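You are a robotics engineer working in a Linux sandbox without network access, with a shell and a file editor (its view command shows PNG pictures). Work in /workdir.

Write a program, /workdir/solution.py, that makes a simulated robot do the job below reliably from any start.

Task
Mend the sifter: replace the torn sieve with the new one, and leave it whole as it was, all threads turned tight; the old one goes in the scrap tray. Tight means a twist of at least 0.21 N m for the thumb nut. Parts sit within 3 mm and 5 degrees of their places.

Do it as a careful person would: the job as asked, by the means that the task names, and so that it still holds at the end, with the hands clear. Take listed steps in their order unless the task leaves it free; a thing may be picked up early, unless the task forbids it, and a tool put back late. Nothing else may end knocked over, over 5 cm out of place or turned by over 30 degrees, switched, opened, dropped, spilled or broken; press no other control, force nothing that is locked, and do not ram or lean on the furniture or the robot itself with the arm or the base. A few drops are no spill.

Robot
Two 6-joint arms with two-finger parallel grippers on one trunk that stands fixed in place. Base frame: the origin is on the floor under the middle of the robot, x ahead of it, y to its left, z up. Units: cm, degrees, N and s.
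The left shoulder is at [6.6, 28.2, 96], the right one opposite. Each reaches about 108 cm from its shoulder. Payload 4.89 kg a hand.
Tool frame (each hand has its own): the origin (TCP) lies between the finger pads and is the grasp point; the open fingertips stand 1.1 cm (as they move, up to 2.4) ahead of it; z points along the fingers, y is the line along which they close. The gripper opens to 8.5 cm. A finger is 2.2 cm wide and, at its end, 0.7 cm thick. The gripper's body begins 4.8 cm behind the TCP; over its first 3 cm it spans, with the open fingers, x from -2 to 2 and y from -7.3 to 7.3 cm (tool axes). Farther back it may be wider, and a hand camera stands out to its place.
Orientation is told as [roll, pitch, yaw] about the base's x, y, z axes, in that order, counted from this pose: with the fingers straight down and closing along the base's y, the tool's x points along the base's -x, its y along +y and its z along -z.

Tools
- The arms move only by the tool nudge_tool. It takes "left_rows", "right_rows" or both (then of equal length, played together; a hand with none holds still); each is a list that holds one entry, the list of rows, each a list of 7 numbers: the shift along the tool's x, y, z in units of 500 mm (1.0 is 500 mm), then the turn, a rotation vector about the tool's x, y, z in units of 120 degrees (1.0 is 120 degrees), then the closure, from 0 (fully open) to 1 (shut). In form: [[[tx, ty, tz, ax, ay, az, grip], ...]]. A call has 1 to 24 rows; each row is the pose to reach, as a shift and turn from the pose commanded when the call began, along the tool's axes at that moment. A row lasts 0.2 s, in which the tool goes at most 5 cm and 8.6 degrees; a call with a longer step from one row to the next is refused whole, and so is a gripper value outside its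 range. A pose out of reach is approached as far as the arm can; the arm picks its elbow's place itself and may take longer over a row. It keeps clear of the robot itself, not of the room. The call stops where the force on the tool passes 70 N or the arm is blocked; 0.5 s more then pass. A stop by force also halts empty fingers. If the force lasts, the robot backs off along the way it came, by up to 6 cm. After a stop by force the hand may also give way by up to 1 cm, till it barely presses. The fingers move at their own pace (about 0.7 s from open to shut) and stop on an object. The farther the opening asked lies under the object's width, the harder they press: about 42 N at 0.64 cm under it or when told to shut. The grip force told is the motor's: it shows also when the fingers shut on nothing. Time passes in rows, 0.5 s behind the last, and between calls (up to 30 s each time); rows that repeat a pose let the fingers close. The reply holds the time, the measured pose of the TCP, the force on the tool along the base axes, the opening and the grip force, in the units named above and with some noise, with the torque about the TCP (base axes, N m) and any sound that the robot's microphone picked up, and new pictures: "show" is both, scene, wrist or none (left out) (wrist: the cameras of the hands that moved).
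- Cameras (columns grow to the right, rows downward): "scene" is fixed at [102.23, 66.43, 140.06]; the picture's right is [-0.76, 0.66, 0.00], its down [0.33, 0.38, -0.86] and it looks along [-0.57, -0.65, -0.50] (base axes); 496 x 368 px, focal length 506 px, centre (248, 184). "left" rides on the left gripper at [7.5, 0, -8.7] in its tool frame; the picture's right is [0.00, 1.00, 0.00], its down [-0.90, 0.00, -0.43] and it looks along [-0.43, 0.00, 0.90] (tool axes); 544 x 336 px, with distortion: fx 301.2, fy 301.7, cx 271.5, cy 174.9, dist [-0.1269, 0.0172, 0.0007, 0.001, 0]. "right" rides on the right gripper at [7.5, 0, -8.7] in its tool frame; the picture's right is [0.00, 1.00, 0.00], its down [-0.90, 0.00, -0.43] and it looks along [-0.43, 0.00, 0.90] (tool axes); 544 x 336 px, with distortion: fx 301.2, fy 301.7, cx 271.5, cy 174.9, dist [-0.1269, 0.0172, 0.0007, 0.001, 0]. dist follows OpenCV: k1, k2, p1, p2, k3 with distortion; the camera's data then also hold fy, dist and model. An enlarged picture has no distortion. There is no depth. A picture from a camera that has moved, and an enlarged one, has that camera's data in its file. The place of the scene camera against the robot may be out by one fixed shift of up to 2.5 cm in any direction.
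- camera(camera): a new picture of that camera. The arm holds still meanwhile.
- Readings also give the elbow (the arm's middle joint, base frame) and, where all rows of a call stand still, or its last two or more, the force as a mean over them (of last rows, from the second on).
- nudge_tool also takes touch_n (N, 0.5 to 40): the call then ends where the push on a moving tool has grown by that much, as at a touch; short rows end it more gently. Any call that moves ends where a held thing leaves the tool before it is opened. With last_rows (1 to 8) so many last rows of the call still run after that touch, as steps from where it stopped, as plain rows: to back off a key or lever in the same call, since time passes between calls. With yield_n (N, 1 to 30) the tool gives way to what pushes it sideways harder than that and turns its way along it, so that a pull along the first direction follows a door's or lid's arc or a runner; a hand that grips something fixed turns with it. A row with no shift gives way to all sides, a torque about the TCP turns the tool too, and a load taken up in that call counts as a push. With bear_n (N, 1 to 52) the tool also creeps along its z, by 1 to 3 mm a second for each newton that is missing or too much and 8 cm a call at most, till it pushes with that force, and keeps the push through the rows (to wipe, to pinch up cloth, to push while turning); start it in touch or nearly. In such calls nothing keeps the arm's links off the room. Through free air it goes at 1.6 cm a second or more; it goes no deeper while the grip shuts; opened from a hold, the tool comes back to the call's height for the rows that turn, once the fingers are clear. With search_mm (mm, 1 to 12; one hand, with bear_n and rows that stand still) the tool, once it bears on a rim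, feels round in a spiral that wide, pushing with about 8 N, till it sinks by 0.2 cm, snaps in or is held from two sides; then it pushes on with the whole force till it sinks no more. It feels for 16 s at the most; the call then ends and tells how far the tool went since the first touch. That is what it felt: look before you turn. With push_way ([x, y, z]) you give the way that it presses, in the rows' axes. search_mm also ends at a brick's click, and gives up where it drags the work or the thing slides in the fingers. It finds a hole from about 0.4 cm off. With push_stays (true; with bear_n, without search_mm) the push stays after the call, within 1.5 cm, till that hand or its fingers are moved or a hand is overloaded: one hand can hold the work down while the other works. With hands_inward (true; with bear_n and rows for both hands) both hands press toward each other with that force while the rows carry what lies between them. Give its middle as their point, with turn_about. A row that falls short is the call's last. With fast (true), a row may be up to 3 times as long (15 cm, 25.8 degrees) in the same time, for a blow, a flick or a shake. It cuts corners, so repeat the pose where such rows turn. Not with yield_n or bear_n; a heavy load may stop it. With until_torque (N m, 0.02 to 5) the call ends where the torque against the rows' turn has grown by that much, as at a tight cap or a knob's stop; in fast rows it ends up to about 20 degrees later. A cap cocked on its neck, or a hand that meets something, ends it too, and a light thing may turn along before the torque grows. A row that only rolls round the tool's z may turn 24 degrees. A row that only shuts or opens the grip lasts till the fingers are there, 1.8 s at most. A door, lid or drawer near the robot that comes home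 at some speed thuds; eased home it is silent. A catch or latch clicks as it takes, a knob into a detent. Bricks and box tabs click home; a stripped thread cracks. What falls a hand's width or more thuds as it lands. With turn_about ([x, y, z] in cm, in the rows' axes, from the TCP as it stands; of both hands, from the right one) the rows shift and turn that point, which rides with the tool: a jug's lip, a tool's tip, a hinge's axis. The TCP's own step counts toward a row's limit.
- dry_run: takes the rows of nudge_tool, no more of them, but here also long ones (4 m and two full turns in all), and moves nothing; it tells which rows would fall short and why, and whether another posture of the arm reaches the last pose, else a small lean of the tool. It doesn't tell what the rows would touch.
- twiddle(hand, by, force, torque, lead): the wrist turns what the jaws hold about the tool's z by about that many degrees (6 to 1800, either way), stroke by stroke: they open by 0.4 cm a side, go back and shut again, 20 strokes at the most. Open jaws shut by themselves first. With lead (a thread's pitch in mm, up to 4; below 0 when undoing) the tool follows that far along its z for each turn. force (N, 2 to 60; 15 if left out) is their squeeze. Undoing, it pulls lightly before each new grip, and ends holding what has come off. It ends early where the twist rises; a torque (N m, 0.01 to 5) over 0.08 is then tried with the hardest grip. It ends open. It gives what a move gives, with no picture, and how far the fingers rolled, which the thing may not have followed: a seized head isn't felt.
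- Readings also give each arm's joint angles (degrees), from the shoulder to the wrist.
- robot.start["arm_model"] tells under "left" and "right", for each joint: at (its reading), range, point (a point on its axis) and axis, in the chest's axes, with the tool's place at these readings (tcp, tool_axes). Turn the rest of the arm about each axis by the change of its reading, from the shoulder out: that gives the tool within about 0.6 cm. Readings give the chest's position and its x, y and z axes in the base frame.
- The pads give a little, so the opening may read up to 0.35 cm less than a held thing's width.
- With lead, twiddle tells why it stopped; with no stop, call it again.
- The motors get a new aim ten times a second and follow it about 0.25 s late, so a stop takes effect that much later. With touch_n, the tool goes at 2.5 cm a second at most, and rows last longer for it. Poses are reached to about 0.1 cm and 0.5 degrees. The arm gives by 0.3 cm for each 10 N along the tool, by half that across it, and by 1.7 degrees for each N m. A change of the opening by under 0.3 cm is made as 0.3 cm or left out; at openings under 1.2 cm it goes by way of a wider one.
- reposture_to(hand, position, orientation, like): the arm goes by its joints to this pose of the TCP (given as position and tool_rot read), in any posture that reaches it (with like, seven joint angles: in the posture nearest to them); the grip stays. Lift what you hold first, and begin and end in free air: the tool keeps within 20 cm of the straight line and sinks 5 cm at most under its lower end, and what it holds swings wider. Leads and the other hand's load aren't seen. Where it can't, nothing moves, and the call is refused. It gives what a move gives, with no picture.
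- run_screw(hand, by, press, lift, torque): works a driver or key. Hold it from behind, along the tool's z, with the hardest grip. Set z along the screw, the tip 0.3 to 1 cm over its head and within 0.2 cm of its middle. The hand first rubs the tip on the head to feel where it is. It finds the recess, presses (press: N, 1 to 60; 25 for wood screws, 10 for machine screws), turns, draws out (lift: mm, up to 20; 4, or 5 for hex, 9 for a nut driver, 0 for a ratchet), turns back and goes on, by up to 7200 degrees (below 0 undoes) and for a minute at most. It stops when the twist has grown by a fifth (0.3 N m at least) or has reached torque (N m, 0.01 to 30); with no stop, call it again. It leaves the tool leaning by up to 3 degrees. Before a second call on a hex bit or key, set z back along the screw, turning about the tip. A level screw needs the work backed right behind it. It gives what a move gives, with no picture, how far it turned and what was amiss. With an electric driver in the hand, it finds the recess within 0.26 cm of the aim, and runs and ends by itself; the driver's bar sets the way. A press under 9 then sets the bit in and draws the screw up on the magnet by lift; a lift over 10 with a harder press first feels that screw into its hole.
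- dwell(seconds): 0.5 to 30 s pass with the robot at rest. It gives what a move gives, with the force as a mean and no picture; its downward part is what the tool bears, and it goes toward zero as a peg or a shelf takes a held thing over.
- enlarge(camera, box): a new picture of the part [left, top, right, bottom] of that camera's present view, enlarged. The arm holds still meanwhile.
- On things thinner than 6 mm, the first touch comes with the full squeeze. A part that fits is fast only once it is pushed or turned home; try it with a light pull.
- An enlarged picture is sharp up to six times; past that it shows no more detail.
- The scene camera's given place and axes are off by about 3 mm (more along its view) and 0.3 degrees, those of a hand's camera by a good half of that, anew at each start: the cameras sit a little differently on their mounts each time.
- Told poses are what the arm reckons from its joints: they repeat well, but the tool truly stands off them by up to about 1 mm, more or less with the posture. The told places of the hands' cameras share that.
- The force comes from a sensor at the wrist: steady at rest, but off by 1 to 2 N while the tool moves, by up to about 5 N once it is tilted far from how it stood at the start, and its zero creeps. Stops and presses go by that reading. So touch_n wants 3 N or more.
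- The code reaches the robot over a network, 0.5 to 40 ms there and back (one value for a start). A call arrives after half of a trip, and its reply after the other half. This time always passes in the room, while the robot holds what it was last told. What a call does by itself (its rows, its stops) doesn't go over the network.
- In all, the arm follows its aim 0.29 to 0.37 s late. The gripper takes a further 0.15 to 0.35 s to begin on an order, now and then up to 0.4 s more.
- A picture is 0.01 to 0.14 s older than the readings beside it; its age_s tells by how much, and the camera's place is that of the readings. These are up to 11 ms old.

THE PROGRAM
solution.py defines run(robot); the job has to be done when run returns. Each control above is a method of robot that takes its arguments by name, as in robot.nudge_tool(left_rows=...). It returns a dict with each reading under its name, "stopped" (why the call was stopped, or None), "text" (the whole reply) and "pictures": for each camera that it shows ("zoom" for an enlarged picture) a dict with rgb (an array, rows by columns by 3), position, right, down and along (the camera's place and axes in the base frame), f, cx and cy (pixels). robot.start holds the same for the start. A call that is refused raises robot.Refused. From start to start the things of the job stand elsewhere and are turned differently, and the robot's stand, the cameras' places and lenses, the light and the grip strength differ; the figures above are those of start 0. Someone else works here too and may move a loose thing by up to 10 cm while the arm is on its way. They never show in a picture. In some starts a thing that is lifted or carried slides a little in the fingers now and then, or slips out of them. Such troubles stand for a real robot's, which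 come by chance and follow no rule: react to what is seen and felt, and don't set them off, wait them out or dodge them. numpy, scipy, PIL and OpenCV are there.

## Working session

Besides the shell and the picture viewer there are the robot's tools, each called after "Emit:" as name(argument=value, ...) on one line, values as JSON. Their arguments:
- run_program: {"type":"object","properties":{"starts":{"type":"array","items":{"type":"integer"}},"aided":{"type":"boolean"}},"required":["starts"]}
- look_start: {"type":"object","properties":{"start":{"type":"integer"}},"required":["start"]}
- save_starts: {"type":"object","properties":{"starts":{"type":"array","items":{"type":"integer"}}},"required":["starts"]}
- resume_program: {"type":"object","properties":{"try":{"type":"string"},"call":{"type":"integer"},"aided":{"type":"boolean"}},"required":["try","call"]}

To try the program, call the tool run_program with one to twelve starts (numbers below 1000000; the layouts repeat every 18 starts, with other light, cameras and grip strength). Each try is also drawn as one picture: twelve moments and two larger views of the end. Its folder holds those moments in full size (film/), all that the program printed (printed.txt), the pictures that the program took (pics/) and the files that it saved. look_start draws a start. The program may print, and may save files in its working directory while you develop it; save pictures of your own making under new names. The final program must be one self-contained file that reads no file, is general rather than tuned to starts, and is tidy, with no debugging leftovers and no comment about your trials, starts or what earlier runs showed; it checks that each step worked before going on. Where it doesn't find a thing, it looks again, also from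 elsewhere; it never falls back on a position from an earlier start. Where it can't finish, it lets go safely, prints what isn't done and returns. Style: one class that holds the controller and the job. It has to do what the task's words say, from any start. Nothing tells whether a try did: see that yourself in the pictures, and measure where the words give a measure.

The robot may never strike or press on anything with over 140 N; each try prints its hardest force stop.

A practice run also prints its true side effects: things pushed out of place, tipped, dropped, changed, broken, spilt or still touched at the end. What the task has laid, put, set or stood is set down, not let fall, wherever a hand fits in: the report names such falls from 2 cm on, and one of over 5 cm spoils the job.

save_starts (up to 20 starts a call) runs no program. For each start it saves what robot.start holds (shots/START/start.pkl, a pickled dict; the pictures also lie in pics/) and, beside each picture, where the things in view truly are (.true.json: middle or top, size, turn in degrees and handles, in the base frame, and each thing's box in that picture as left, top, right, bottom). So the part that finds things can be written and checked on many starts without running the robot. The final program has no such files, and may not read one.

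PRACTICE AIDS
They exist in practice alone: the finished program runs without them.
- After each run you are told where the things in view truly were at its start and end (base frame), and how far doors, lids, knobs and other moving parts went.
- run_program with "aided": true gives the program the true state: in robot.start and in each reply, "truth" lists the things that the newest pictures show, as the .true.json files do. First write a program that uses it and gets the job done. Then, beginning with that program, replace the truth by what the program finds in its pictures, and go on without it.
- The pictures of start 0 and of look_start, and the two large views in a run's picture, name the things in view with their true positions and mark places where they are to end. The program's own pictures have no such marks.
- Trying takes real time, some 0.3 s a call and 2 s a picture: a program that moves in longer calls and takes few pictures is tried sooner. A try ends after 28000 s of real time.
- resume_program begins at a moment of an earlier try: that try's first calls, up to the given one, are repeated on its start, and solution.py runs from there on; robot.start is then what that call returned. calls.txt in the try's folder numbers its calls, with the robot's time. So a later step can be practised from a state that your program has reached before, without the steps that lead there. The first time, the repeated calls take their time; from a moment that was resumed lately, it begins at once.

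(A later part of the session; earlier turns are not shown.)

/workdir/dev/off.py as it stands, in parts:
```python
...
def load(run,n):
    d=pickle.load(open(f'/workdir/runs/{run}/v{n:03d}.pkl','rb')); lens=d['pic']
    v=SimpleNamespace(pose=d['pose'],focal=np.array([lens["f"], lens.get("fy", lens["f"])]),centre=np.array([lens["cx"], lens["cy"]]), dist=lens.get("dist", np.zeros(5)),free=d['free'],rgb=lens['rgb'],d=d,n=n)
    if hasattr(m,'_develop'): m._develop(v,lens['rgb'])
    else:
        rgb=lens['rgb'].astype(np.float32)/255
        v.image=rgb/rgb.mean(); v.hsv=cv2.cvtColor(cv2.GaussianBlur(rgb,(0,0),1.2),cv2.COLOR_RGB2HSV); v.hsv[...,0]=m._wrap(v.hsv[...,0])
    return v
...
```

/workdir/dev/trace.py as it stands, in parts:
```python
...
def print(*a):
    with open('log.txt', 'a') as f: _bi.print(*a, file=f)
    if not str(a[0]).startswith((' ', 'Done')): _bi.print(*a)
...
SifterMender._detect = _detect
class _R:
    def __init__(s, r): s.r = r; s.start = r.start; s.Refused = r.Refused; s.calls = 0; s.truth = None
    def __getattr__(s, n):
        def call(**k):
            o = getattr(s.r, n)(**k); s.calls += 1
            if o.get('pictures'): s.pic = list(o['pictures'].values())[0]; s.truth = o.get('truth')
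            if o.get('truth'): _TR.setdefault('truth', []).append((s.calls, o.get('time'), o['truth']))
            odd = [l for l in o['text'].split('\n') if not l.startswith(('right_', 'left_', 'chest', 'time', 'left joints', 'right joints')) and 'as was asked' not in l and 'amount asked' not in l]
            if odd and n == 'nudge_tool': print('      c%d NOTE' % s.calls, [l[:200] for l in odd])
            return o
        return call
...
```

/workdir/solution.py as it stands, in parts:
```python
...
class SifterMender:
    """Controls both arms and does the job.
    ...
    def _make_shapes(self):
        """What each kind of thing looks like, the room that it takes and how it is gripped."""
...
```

View /workdir/pics/a1.png

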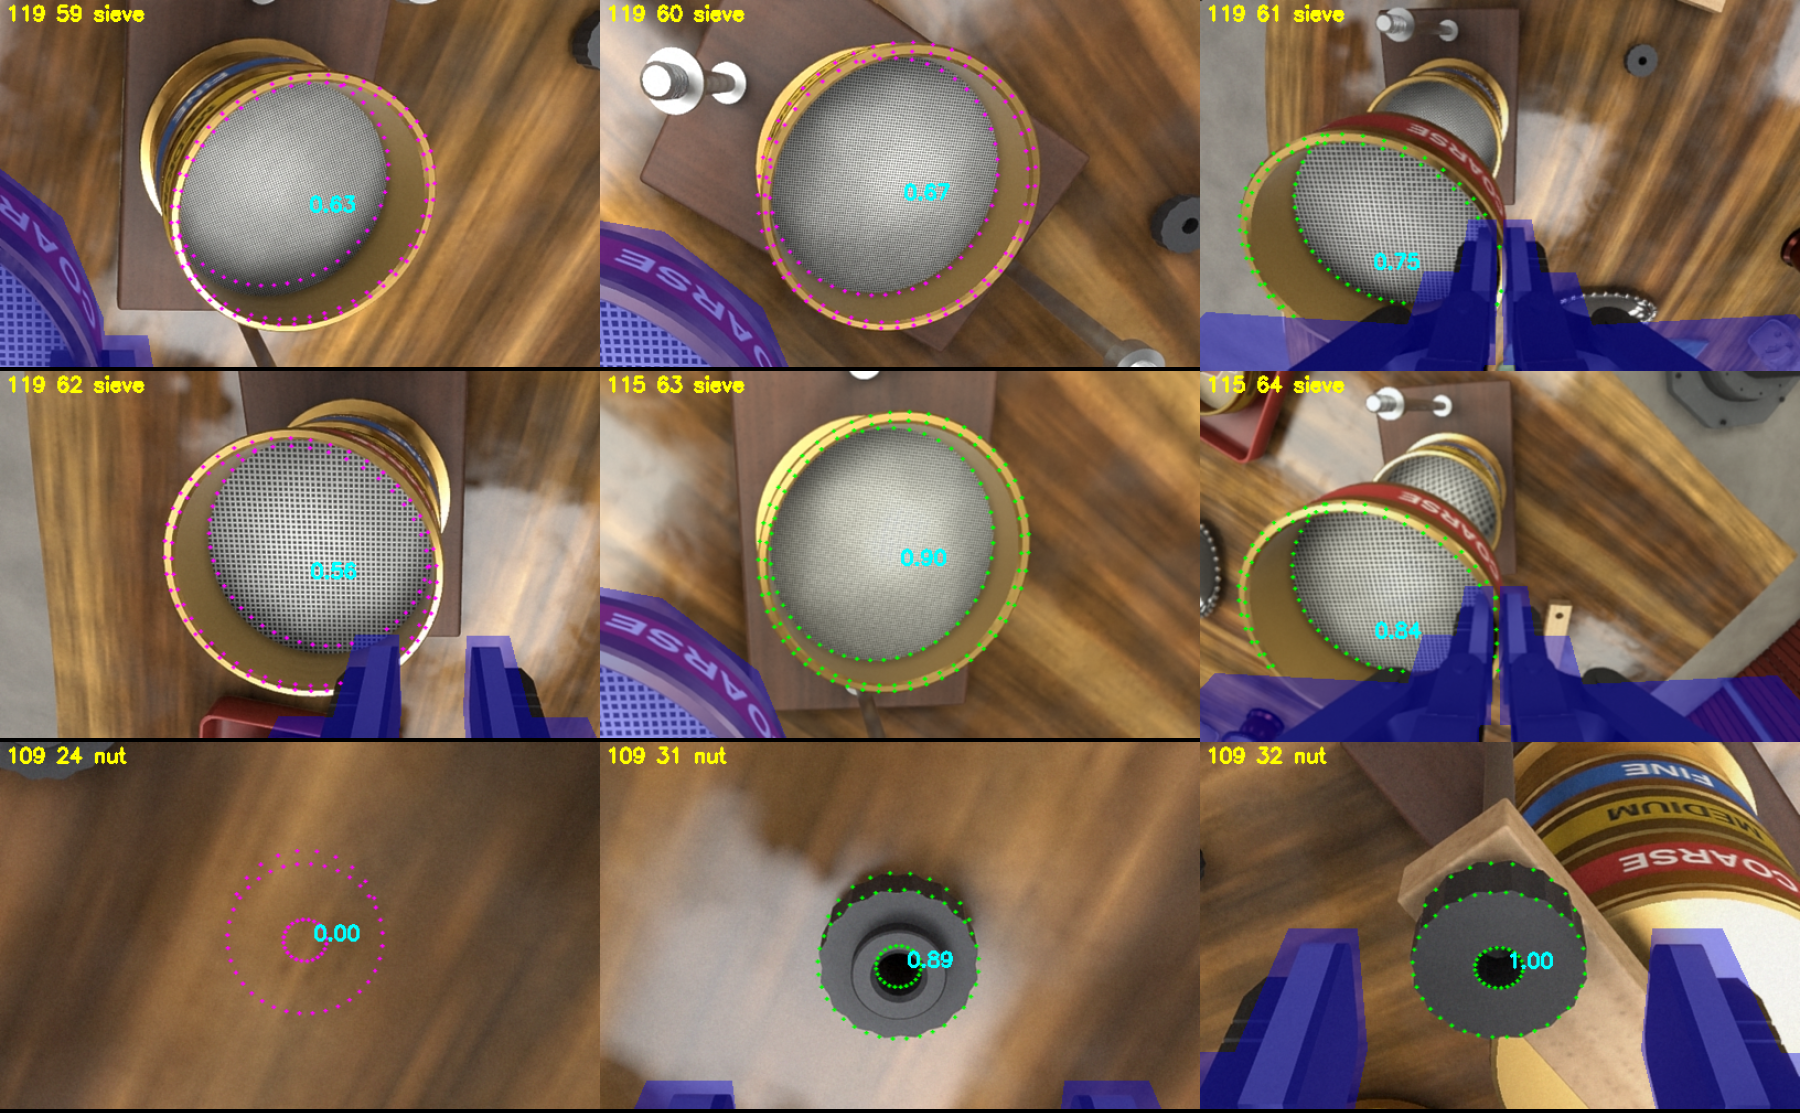

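```bash
cd /workdir && python - <<'EOF'
s=open('dev/trace.py').read()
s=s.replace("""append((s.calls, o.get('time'), o['truth']))""","""append((s.calls, {k: v for k, v in o.items() if k.endswith(('_position', '_tool_rot', 'contact_force', 'ft_torque', 'grip_width')) or k == 'time'}, o['truth']))""")
s=s.replace("""class _R:""","""_oa = SifterMender._attempt
def _attempt(m, title, *a):
    d = {k: v for k, v in vars(m).items() if k != 'robot'}
    _pk.dump(d, open('ck%d.pkl' % m.robot.calls, 'wb')); print('  CK', m.robot.calls, title)
    return _oa(m, title, *a)
SifterMender._attempt = _attempt
def _restore(robot, path):
    m = SifterMender.__new__(SifterMender); d = _pk.load(open(path, 'rb')); vars(m).update(d)
    m.robot = _R(robot); m.robot.calls = int(path.split('ck')[-1][:-4]); m.state = {**m.state, **robot.start}
    old, m.shapes = m.shapes, m._make_shapes()
    for t in m.things: t.shape = m.shapes[[k for k, v in old.items() if v is t.shape][0]]
    return m
def _tru(m, *names):
    return ' '.join('%s(%s y%d t%d)' % (x['name'].split()[0][:5], ' '.join(map(str, x['centre'])), x['yaw'], x['tilt']) for x in _TR['truth'][-1][2] if 'centre' in x and any(n in x['name'] for n in names))
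class _R:""")
open('dev/trace.py','w').write(s)
EOF
cat > mk.sh <<'EOF'
#!/bin/sh
cd /workdir; cat src/*.py > solution.py; [ "$1" = dev ] && cat dev/trace.py $2 >> solution.py; python -c "import ast;ast.parse(open('solution.py').read())"; wc -l solution.py
EOF
./mk.sh dev; python dev/mock.py 17
```

```text
1231 solution.py
17 sim 998 calls 513 pics 157 cpu 4 [5, 6, 1] first:l0 second:r8 clamp:l0 lid:l0 upper:l0 torn:l0 torn:r16 new:l0 upper:l0 lid:l0 clamp:l0 0 []
```

Emit:
run_program(starts=[125,115], aided=true)

```text
start 125: the program ran to its end; ended at 1328 s after 721 calls; force stops 0; side effects: none; picture: runs/016_start125/film.png
truly, at the start (base frame, cm): sifter stand middle [79.7, 4.4, 86.0], turned -51.0 degrees; sieve pan middle [79.7, 4.4, 79.7], turned -51.0 degrees; blue sieve middle [79.7, 4.4, 82.9], turned -51.0 degrees; new sieve middle [82.7, 24.7, 77.9], turned 7.0 degrees; red sieve middle [79.7, 4.4, 89.3], turned -51.0 degrees; sieve lid middle [79.7, 4.4, 92.2], turned -51.0 degrees; clamp bar middle [79.7, 4.4, 94.4], turned -51.0 degrees; thumb nut middle [74.6, 10.6, 95.9], turned -51.0 degrees; thumb nut middle [84.7, -1.8, 95.9], turned -51.0 degrees; torn sieve middle [79.7, 4.4, 86.1], turned -51.0 degrees; scrap tray top [101.1, -12.0, 76.4], turned -45.0 degrees
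truly, at the end (base frame, cm): sifter stand middle [81.4, 1.6, 86.0], turned -53.0 degrees; sieve pan middle [81.4, 1.6, 79.7], turned -53.0 degrees; blue sieve middle [81.4, 1.6, 82.9], turned -53.0 degrees; new sieve middle [81.4, 1.6, 86.2], turned -47.0 degrees; red sieve middle [81.4, 1.6, 89.4], turned -50.0 degrees; sieve lid middle [81.4, 1.6, 92.3], turned -52.0 degrees; clamp bar middle [81.4, 1.6, 94.5], turned -53.0 degrees; thumb nut middle [76.6, 8.0, 95.9], turned 69.0 degrees; thumb nut middle [86.3, -4.8, 96.0], turned 66.0 degrees; torn sieve middle [100.8, -12.4, 78.3], turned -5.0 degrees; scrap tray top [101.1, -12.0, 76.4], turned -45.0 degrees

start 115: the program ran to its end; ended at 980 s after 565 calls; force stops 0; side effects: none; picture: runs/016_start115/film.png
truly, at the start (base frame, cm): sifter stand middle [80.9, 12.7, 86.0], turned -100.0 degrees; sieve pan middle [80.9, 12.7, 79.7], turned -100.0 degrees; blue sieve middle [80.9, 12.7, 82.9], turned -100.0 degrees; new sieve middle [61.4, 25.7, 77.9], turned -5.0 degrees; red sieve middle [80.9, 12.7, 89.3], turned -100.0 degrees; sieve lid middle [80.9, 12.7, 92.2], turned -100.0 degrees; clamp bar middle [80.9, 12.7, 94.4], turned -100.0 degrees; thumb nut middle [82.3, 20.6, 95.9], turned -100.0 degrees; thumb nut middle [79.5, 4.8, 95.9], turned -100.0 degrees; torn sieve middle [80.9, 12.7, 86.1], turned -100.0 degrees; scrap tray top [101.1, -5.0, 76.4], turned -45.0 degrees
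truly, at the end (base frame, cm): sifter stand middle [80.8, 12.6, 86.0], turned -101.0 degrees; sieve pan middle [80.7, 12.6, 79.7], turned -102.0 degrees; blue sieve middle [80.7, 12.6, 82.9], turned -102.0 degrees; new sieve middle [80.7, 12.6, 86.2], turned 74.0 degrees; red sieve middle [80.7, 12.5, 89.4], turned -103.0 degrees; sieve lid middle [80.7, 12.5, 92.2], turned -98.0 degrees; clamp bar middle [80.8, 12.5, 94.5], turned -102.0 degrees; thumb nut middle [82.4, 20.4, 96.0], turned 16.0 degrees; thumb nut middle [79.2, 4.7, 95.9], turned 3.0 degrees; torn sieve middle [100.9, -4.9, 78.3], turned -165.0 degrees; scrap tray top [101.1, -5.0, 76.4], turned -45.0 degrees
Trying again to unscrew the second nut: the second nut has moved
```

```bash
cd /workdir; ls; wc -l src/*.py; cat src/0_head.py src/1_job.py
```

```text
dev
lg.sh
mk.sh
mont.py
pics
runs
shots
solution.py
src
start0
summ.py
   95 src/0_head.py
  147 src/1_job.py
   85 src/2_threads.py
   93 src/3_handling.py
  180 src/4_finding.py
  205 src/5_planning.py
   69 src/6_motion.py
  182 src/7_vision.py
   93 src/8_geom.py
 1149 total
"""Mend the sifter: take it apart, scrap the torn sieve and rebuild it with the new one.

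Lengths are in cm and angles in degrees. Poses are 4 x 4 matrices in the base frame. A part's
origin is the middle of its top. A hand's origin is its TCP, with z from the fingers up to the
wrist, y along the closing line and x away from the camera. A grip is the hand's pose in the
frame of the part. One arm works at a time while the other waits at its side.
"""
import itertools
import math
from types import SimpleNamespace

import cv2
import numpy as np
from numpy.linalg import inv, norm
from scipy.optimize import least_squares
from scipy.spatial.transform import Rotation

# The robot.
TOOL_AXES = np.diag([-1.0, 1.0, -1.0, 1.0])
UPPER_ARM, FOREARM, ARM_OFFSET, WRIST_LINK, HAND_LENGTH = 42.5, 39.2, 13.3, 10.0, 24.2
WRIST_RANGE = 168.0
EASY_REACH = 86.0
FULL_OPENING = 8.5
FINGERTIP = 2.5
PINCH = 1.8

# The sifter, and the table that it stands on.
TABLE = 76.0
ROD_OFFSET = 8.0
ROD_TOP = TABLE + 20.0
NUT_TOP = TABLE + 20.7
BAR_TOP = TABLE + 19.1
LID_TOP = TABLE + 17.7
TOP_RIM = TABLE + 15.3
SIEVE_STEP = 3.2
TRAY_FLOOR = TABLE + 0.4
THREAD_PITCH = 0.125
THREAD_TURNS = 6.2
SEAT_TORQUE, TIGHT_TORQUE = 0.12, 0.31

# Colours as lowest and highest hue, saturation and value.
GREY = ((-180, 0.0, 0.1), (180, 0.25, 1.0))
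DULL = ((-180, 0.0, 0.2), (180, 0.45, 1.0))
PALE = ((15, 0.1, 0.45), (65, 0.6, 1.0))
RED = ((-25, 0.25, 0.2), (14, 1.0, 1.0))
WOOD = ((15, 0.3, 0.12), (45, 0.9, 1.0))

# The share of a thing's outline that a picture has to bear out.
GLIMPSED, CLEARLY_SEEN = 0.55, 0.65

# The map of the table: its corner and its size, in cells of 1 cm.
MAP_CORNER, MAP_SIZE = (10, -90), (120, 180)


class SifterMender:
    """Controls both arms and does the job.

    A step that is worth another go raises InterruptedError; RuntimeError ends the job.
    """

    def __init__(self, robot):
        self.robot = robot
        self.state = robot.start
        self.shapes = self._make_shapes()
        self.arms = [self._make_arm("left", 1), self._make_arm("right", -1)]
        self.arm = self.arms[1]
        self.held = self.grip = None
        self.stand = self.table_room = None

        def thing(name, shape, top=None, x=0.0, mounted=True):
            seat = None if top is None else self._pose(x=x, z=top)
            return SimpleNamespace(name=name, shape=self.shapes[shape], seat=seat,
                                   mounted=mounted, pose=None, spot=None)

        self.nuts = [thing("first nut", "nut", NUT_TOP, -ROD_OFFSET),
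                     thing("second nut", "nut", NUT_TOP, ROD_OFFSET)]
        self.bar = thing("clamp bar", "bar", BAR_TOP)
        self.lid = thing("lid", "lid", LID_TOP)
        self.upper = thing("upper sieve", "sieve", TOP_RIM)
        self.torn = thing("torn sieve", "torn sieve", TOP_RIM - SIEVE_STEP)
        self.lower = thing("lower sieve", "sieve", TOP_RIM - 2 * SIEVE_STEP)
        self.new = thing("new sieve", "sieve", TOP_RIM - SIEVE_STEP, mounted=False)
        self.tray = thing("scrap tray", "tray", mounted=False)
        self.things = [*self.nuts, self.bar, self.lid, self.upper, self.torn, self.new,
                       self.lower, self.tray]

    def _make_arm(self, name, side):
        start, chest = self.state, np.array(self.state["chest axes"]).T
        hand = self._pose(*start[f"{name}_position"], *start[f"{name}_tool_rot"])
        base = start["chest position"] + chest @ start["arm_model"][name]["point"][0]
        return SimpleNamespace(
            name=name, side=side, base=base, opening=FULL_OPENING, lens=start["pictures"][name],
            mount=inv(hand) @ self._camera_pose(start["pictures"][name]), correction=None,
            home=self._pose(*base + (36, 6 * side, 24)))

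    # ---- The job

    def run(self):
        covers = [self.bar, self.lid, self.upper]
        steps = [("find the sifter, the new sieve and the tray", self._survey)]
        steps += [(f"unscrew the {nut.name}", self._unscrew, nut) for nut in self.nuts]
        steps += [(f"take off the {part.name}", self._park, part) for part in covers]
        steps += [("put the torn sieve in the tray", self._scrap)]
        steps += [(f"put on the {part.name}", self._mount, part)
                  for part in (self.new, *covers[::-1])]
        steps += [(f"screw the {nut.name} tight", self._screw_on, nut) for nut in self.nuts]
        try:
            while steps:
                self._attempt(*steps[0])
                print("Done:", steps.pop(0)[0])
        except (RuntimeError, InterruptedError, self.robot.Refused) as error:
            print(f"Giving up: {error}. Not done:", "; ".join(step[0] for step in steps))
        self._withdraw()

    def _attempt(self, title, step, *arguments):
        """Do a step, going on from wherever a mishap has left the part."""
        for attempt in range(6):
            try:
                if self.held and attempt % 2 == 0:
                    self._park(self.held)
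                return step(*arguments)
            except InterruptedError as error:
                print(f"Trying again to {title}: {error}")
        raise RuntimeError(f"could not {title}")

    def _withdraw(self):
        """Set down whatever is still held and take the hand clear."""
        for action in (lambda: self._park(self.held), self._release):
            try:
                if self.held:
                    action()
            except (RuntimeError, InterruptedError, self.robot.Refused) as error:
                print("While letting go:", error)
        try:
            self._travel(self.arm.home)
        except (InterruptedError, self.robot.Refused) as error:
            print("While withdrawing:", error)

    def _survey(self):
        """Find the things of the job, map the bare table and set aside a spot for each part."""
        wanted = [(self.nuts[0].shape, NUT_TOP)]
        wanted += [(thing.shape, TABLE + thing.shape.height) for thing in (self.new, self.tray)]
        views, found = [], [[], [], []]
        for arm in self.arms:
            self._use(arm)
            for view in self._sweep():
                views.append(view)
                for sightings, (shape, z) in zip(found, wanted):
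                    sightings += self._detect(view, shape, self._centre_of(view, z), 35)
            stand = self._pair(found[0], found[0])
            if stand is not None and all(found):
                break
        else:
            raise InterruptedError("something is not in sight")
        self._set_stand(stand)
        self.new.pose, self.tray.pose = (max(seen, key=lambda s: s[1])[0] for seen in found[1:])
        self._map_table(views)
        if not self._plan(self.torn, self._tray_places(), self._choices(self.torn)):
            self._reserve(self.torn, self.arms)
        for nut in self.nuts:
            self._reserve(nut, [self._plan_turning(nut).arm])
        for part in (self.bar, self.upper, self.lid):
            self._reserve(part, [self._nearest_arm(part)])

    def _park(self, part):
        """Set a part down on its spot on the table."""
        if part.spot is None:
            self._reserve(part, [self.arm if self.held else self._nearest_arm(part)])
        places = self._turns(part, part.spot)
        self._fetch(part, places, self._choices(part), relay=False)
        score, place = self._easiest(self.arm, part, self.grip, places)
        if score == -math.inf or self._set_down(place) > 1.0:
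            self._block(part)
            raise InterruptedError(f"the spot for the {part.name} is not free")
        self._release()
        self._confirm(part, place, 1.5)

    def _scrap(self):
        torn, tray = self.torn, self.tray
        self._fetch(torn, self._tray_places(), self._choices(torn))
        self._sight(tray)
        score, place = self._easiest(self.arm, torn, self.grip, self._tray_places())
        if score == -math.inf or self._set_down(place) > 0.8:
            raise InterruptedError("the sieve does not reach the floor of the tray")
        self._release()
        torn.spot = None
        self._confirm(torn, place, 1.5)

    def _tray_places(self):
        height = TRAY_FLOOR + self.torn.shape.height
        return self._turns(self.torn, self._at_height(self.tray.pose, height))

    def _mount(self, part):
        """Nest a sieve or the lid in the sieve below, or pass the bar over the rods."""
        self._fetch(part, [self.stand @ part.seat], self._choices(part))
        self._travel(self._hover(self.stand @ part.seat @ self.grip))
        if part is self.bar:
            self._sight_stand()
            place, lead_in = self.stand @ part.seat, ROD_TOP - LID_TOP
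        else:
            below = next(thing for thing in self.things if thing.mounted)
            self._sight(below)
            place, lead_in = self._at_height(below.pose, part.seat[2, 3]), 0.7
        if self._set_down(place, lead_in) > 0.35:
            raise InterruptedError(f"the {part.name} does not go home")
        self._release()
        part.mounted, part.spot = True, None
        self._confirm(part, place, 0.3)

    def _unscrew(self, nut):
        if nut.mounted:
            work = self._plan_turning(nut)
            nut.pose = self._with_yaw(nut.pose, work.low)
            self._use(work.arm)
            if not self._reach_for(nut, work.grip):
                raise InterruptedError(f"the {nut.name} has moved")
            self._run_off(nut, work)
        self._park(nut)

    def _screw_on(self, nut):
        if nut.mounted:
            self._unscrew(nut)
        work = self._plan_turning(nut)
        mouth = NUT_TOP + THREAD_TURNS * THREAD_PITCH
        place = self._with_yaw(self._at_height(self.stand @ nut.seat, mouth), work.high)
        self._fetch(nut, [place], [(work.arm, work.grip)])
        self._travel(self._hover(place @ self.grip))
        rod = self._inspect(*self._rod_mark(nut))
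        if rod is None:
            self._sight_stand()
            raise InterruptedError("the stand has moved")
        place[:2, 3] = rod[:2, 3]
        unloaded = self._weigh()
        if abs(self._set_down(place)) > 0.4:
            raise InterruptedError(f"the {nut.name} does not rest on its rod")
        nut.pose = place
        self._turn(nut, self.grip, work.low - work.high, 14)
        if not self._is_caught(unloaded):
            raise InterruptedError(f"the {nut.name} has not caught the thread")
        self.held, nut.mounted, nut.spot = None, True, None
        self._run_on(nut, work)
```

```bash
cd /workdir; cat src/2_threads.py src/3_handling.py
```

```text
    # ---- Threads

    def _run_off(self, nut, work):
        """Undo a nut stroke by stroke, until it comes away with a light pull."""
        span = work.high - work.low
        unloaded = self._weigh()
        self._close_on(nut, 0.0)
        for _ in range(math.ceil((THREAD_TURNS + 2) * 360 / span)):
            self._turn(nut, work.grip, span)
            if not self._is_caught(unloaded):
                nut.mounted, self.held, self.grip = False, nut, work.grip
                return self._lift()
            self._regrip(nut, work, work.low, nut.shape.squeeze)
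        self._release()
        raise InterruptedError(f"the {nut.name} does not come off")

    def _run_on(self, nut, work):
        """Run a nut down its thread, slowly over the last turn, and turn it tight."""
        span = work.high - work.low
        while (to_go := (nut.pose[2, 3] - NUT_TOP) / THREAD_PITCH * 360) > -720:
            self._regrip(nut, work, work.high, nut.shape.squeeze)
            angle, rate = (min(span, to_go - 200), 23) if to_go > 260 else (span, 6)
            if not self._turn(nut, work.grip, -angle, rate, until_torque=SEAT_TORQUE):
                continue
            self._regrip(nut, work, min(self._yaw_within(work) + 90, work.high), 0.0)
            if self._turn(nut, work.grip, -47, 2, until_torque=TIGHT_TORQUE):
                if nut.pose[2, 3] < NUT_TOP + 1.5 * THREAD_PITCH:
                    return self._release()
                break
        self._release()
        raise InterruptedError(f"the {nut.name} does not tighten on the bar")

    def _turn(self, nut, grip, angle, rate=23, lead=THREAD_PITCH, **options):
        """Turn the hand about a nut's axis, following the thread. Tells if the twist stopped it."""
        if not np.allclose(grip[:2, 2:], 0):
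            rate = min(rate, 8)
        angles = np.linspace(0, angle, int(abs(angle) // rate) + 2)[1:]
        before = self._values(self._hand())[5]
        stopped = self._play([inv(grip) @ self._pose(z=lead * a / 360, yaw=a) @ grip
                              for a in angles], **options)
        if stopped and "torque" not in stopped:
            self._release()
            raise InterruptedError(stopped)
        sign = math.copysign(1, angle)
        turned = sign * ((sign * (self._values(self._hand())[5] - before) + 15) % 360 - 15)
        nut.pose = nut.pose @ self._pose(z=lead * turned / 360)
        return bool(stopped)

    def _regrip(self, nut, work, yaw, opening):
        """Take a new grip on a nut on its rod, at another yaw.

        The nut is sighted from two yaws on the way. What the two differ by is an error that turns
        with the hand; left in, it would drag the stand along at each stroke.
        """
        self._set_opening(nut.shape.width + 1.3)
        swing, sightings = np.clip(self._yaw_within(work) - yaw, -180, 180), []
        for stop in (yaw + swing, yaw):
            self._turn(nut, work.grip, stop - self._yaw_within(work), lead=0.0)
            sightings.append(self._observe(nut.shape, nut.pose, 0.7))
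        if all(seen is not None for seen in sightings):
            first, second = (seen[:3, 3] for seen in sightings)
            lever = self._pose(yaw=swing)[:3, :3] - np.eye(3)
            axis = second - lever.T @ (first - second) / (norm(lever[0]) ** 2 + 0.2)
            self._set_stand(self._pose(*axis - nut.pose[:3, 3]) @ self.stand)
            nut.pose = self._pose(*axis)
        self._follow([self._with_yaw(nut.pose, yaw) @ work.grip])
        self._close_on(nut, opening)

    def _yaw_within(self, work):
        middle = (work.low + work.high) / 2
        return middle + self._wrap(self._values(self._hand())[5] - middle)

    def _is_caught(self, unloaded):
        """Whether the thread holds the gripped nut against a light pull."""
        for _ in range(3):
            self._follow([self._pose(z=0.15) @ self._hand()], hold=3)
            if self._reading("mean force")[2] < unloaded - 3.0:
                return True
        return False

    def _weigh(self):
        """The upward force that the wrist reads at rest."""
        self._play([np.eye(4)] * 3)
        return self._reading("mean force")[2]

    # ---- Picking up and setting down

    def _fetch(self, part, places, choices, relay=True):
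        """Pick a part up so that it can be set down at one of the places."""
        for _ in range(5):
            if self.held is part:
                return
            if part.pose is None:
                self._search(part)
            plan = self._plan(part, places, choices)
            if plan is None and relay:
                self._reserve(part, self.arms)
                self._park(part)
            elif plan is None:
                self._block(part)
                raise InterruptedError(f"no grip suits the {part.name} and its spot")
            else:
                arm, grip, part.pose = plan
                self._use(arm)
                if self._reach_for(part, grip):
                    self._close_on(part, part.shape.squeeze)
                    part.mounted, self.held, self.grip = False, part, grip
                    self._lift()
        if self.held is not part:
            raise InterruptedError(f"the {part.name} is not where it was seen")

    def _reach_for(self, part, grip):
        """Bring the open fingers round a part. False if it turns out to be elsewhere."""
        if self.arm.correction is None:
            self._calibrate(part)
        self._travel(self._hover(part.pose @ grip), part.shape.opening)
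        expected = part.pose
        self._sight(part, from_here=True)
        if self._apart(part.pose, expected) > 1.0 or self._apart(self._hand(), expected @ grip) > 1:
            return False
        if self._lower(part.pose @ grip) > 0.25:
            self._release()
            raise InterruptedError(f"the fingers do not get round the {part.name}")
        return True

    def _close_on(self, part, opening):
        self._set_opening(opening)
        if not self._grips(part):
            self._release()
            raise InterruptedError(f"the fingers have missed the {part.name}")

    def _grips(self, part):
        width, nominal = self._reading("grip_width"), part.shape.width
        return self._reading("grip_force") > 5 and max(0.15, nominal - 0.5) < width < nominal + 0.6

    def _lift(self):
        """Draw the held part straight up, and leave it if it sticks."""
        part, start = self.held, self._hand()
        clear = self._at_height(start, min(start[2, 3] + 3.0, self._hover(start)[2, 3]))
        if self._follow([clear], 1.0, hold=0, touch_n=12):
            self._follow([start])
            self._release()
            part.mounted = part.pose[2, 3] > TABLE + 2 * part.shape.height
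            raise InterruptedError(f"the {part.name} sticks")
        self._travel(self._hover(self._hand()))

    def _set_down(self, place, lead_in=0.0):
        """Lower the held part on to a place until it bears. Returns how far above it stays."""
        self._travel(self._hover(place @ self.grip))
        self._gauge()
        goal = place @ self.grip
        if self._ease(self.arm, goal, self.held) == -math.inf:
            raise InterruptedError(f"the {self.held.name} lies too askew in the fingers")
        self._travel(self._hover(goal))
        gap = self._lower(goal, lead_in + 0.8, 1.2)
        if lead_in and gap > 0.2:
            self._follow([self._pose(z=-0.5) @ goal], 0.1, hold=0, touch_n=10)
        return self._hand()[2, 3] - goal[2, 3]

    def _lower(self, goal, slow=0.4, beyond=0.0):
        """Go straight down to a pose or past it, but only until something is felt."""
        for z, step, force in ((slow, 2.0, 6), (-beyond, 0.12, 4)):
            above = self._at_height(goal, self._hand()[2, 3])
            if self._follow([above, self._pose(z=z) @ goal], step, hold=0, touch_n=force):
                break
        return self._hand()[2, 3] - goal[2, 3]

    def _release(self):
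        """Open the fingers a little and rise clear."""
        part, self.held = self.held, None
        if part:
            part.pose = self._resting(self._hand() @ inv(self.grip))
        self._set_opening(min(FULL_OPENING, self._reading("grip_width") + 1.3))
        self._travel(self._hover(self._hand()))

    def _resting(self, pose):
        return self._with_yaw(pose, self._values(pose)[5])
```

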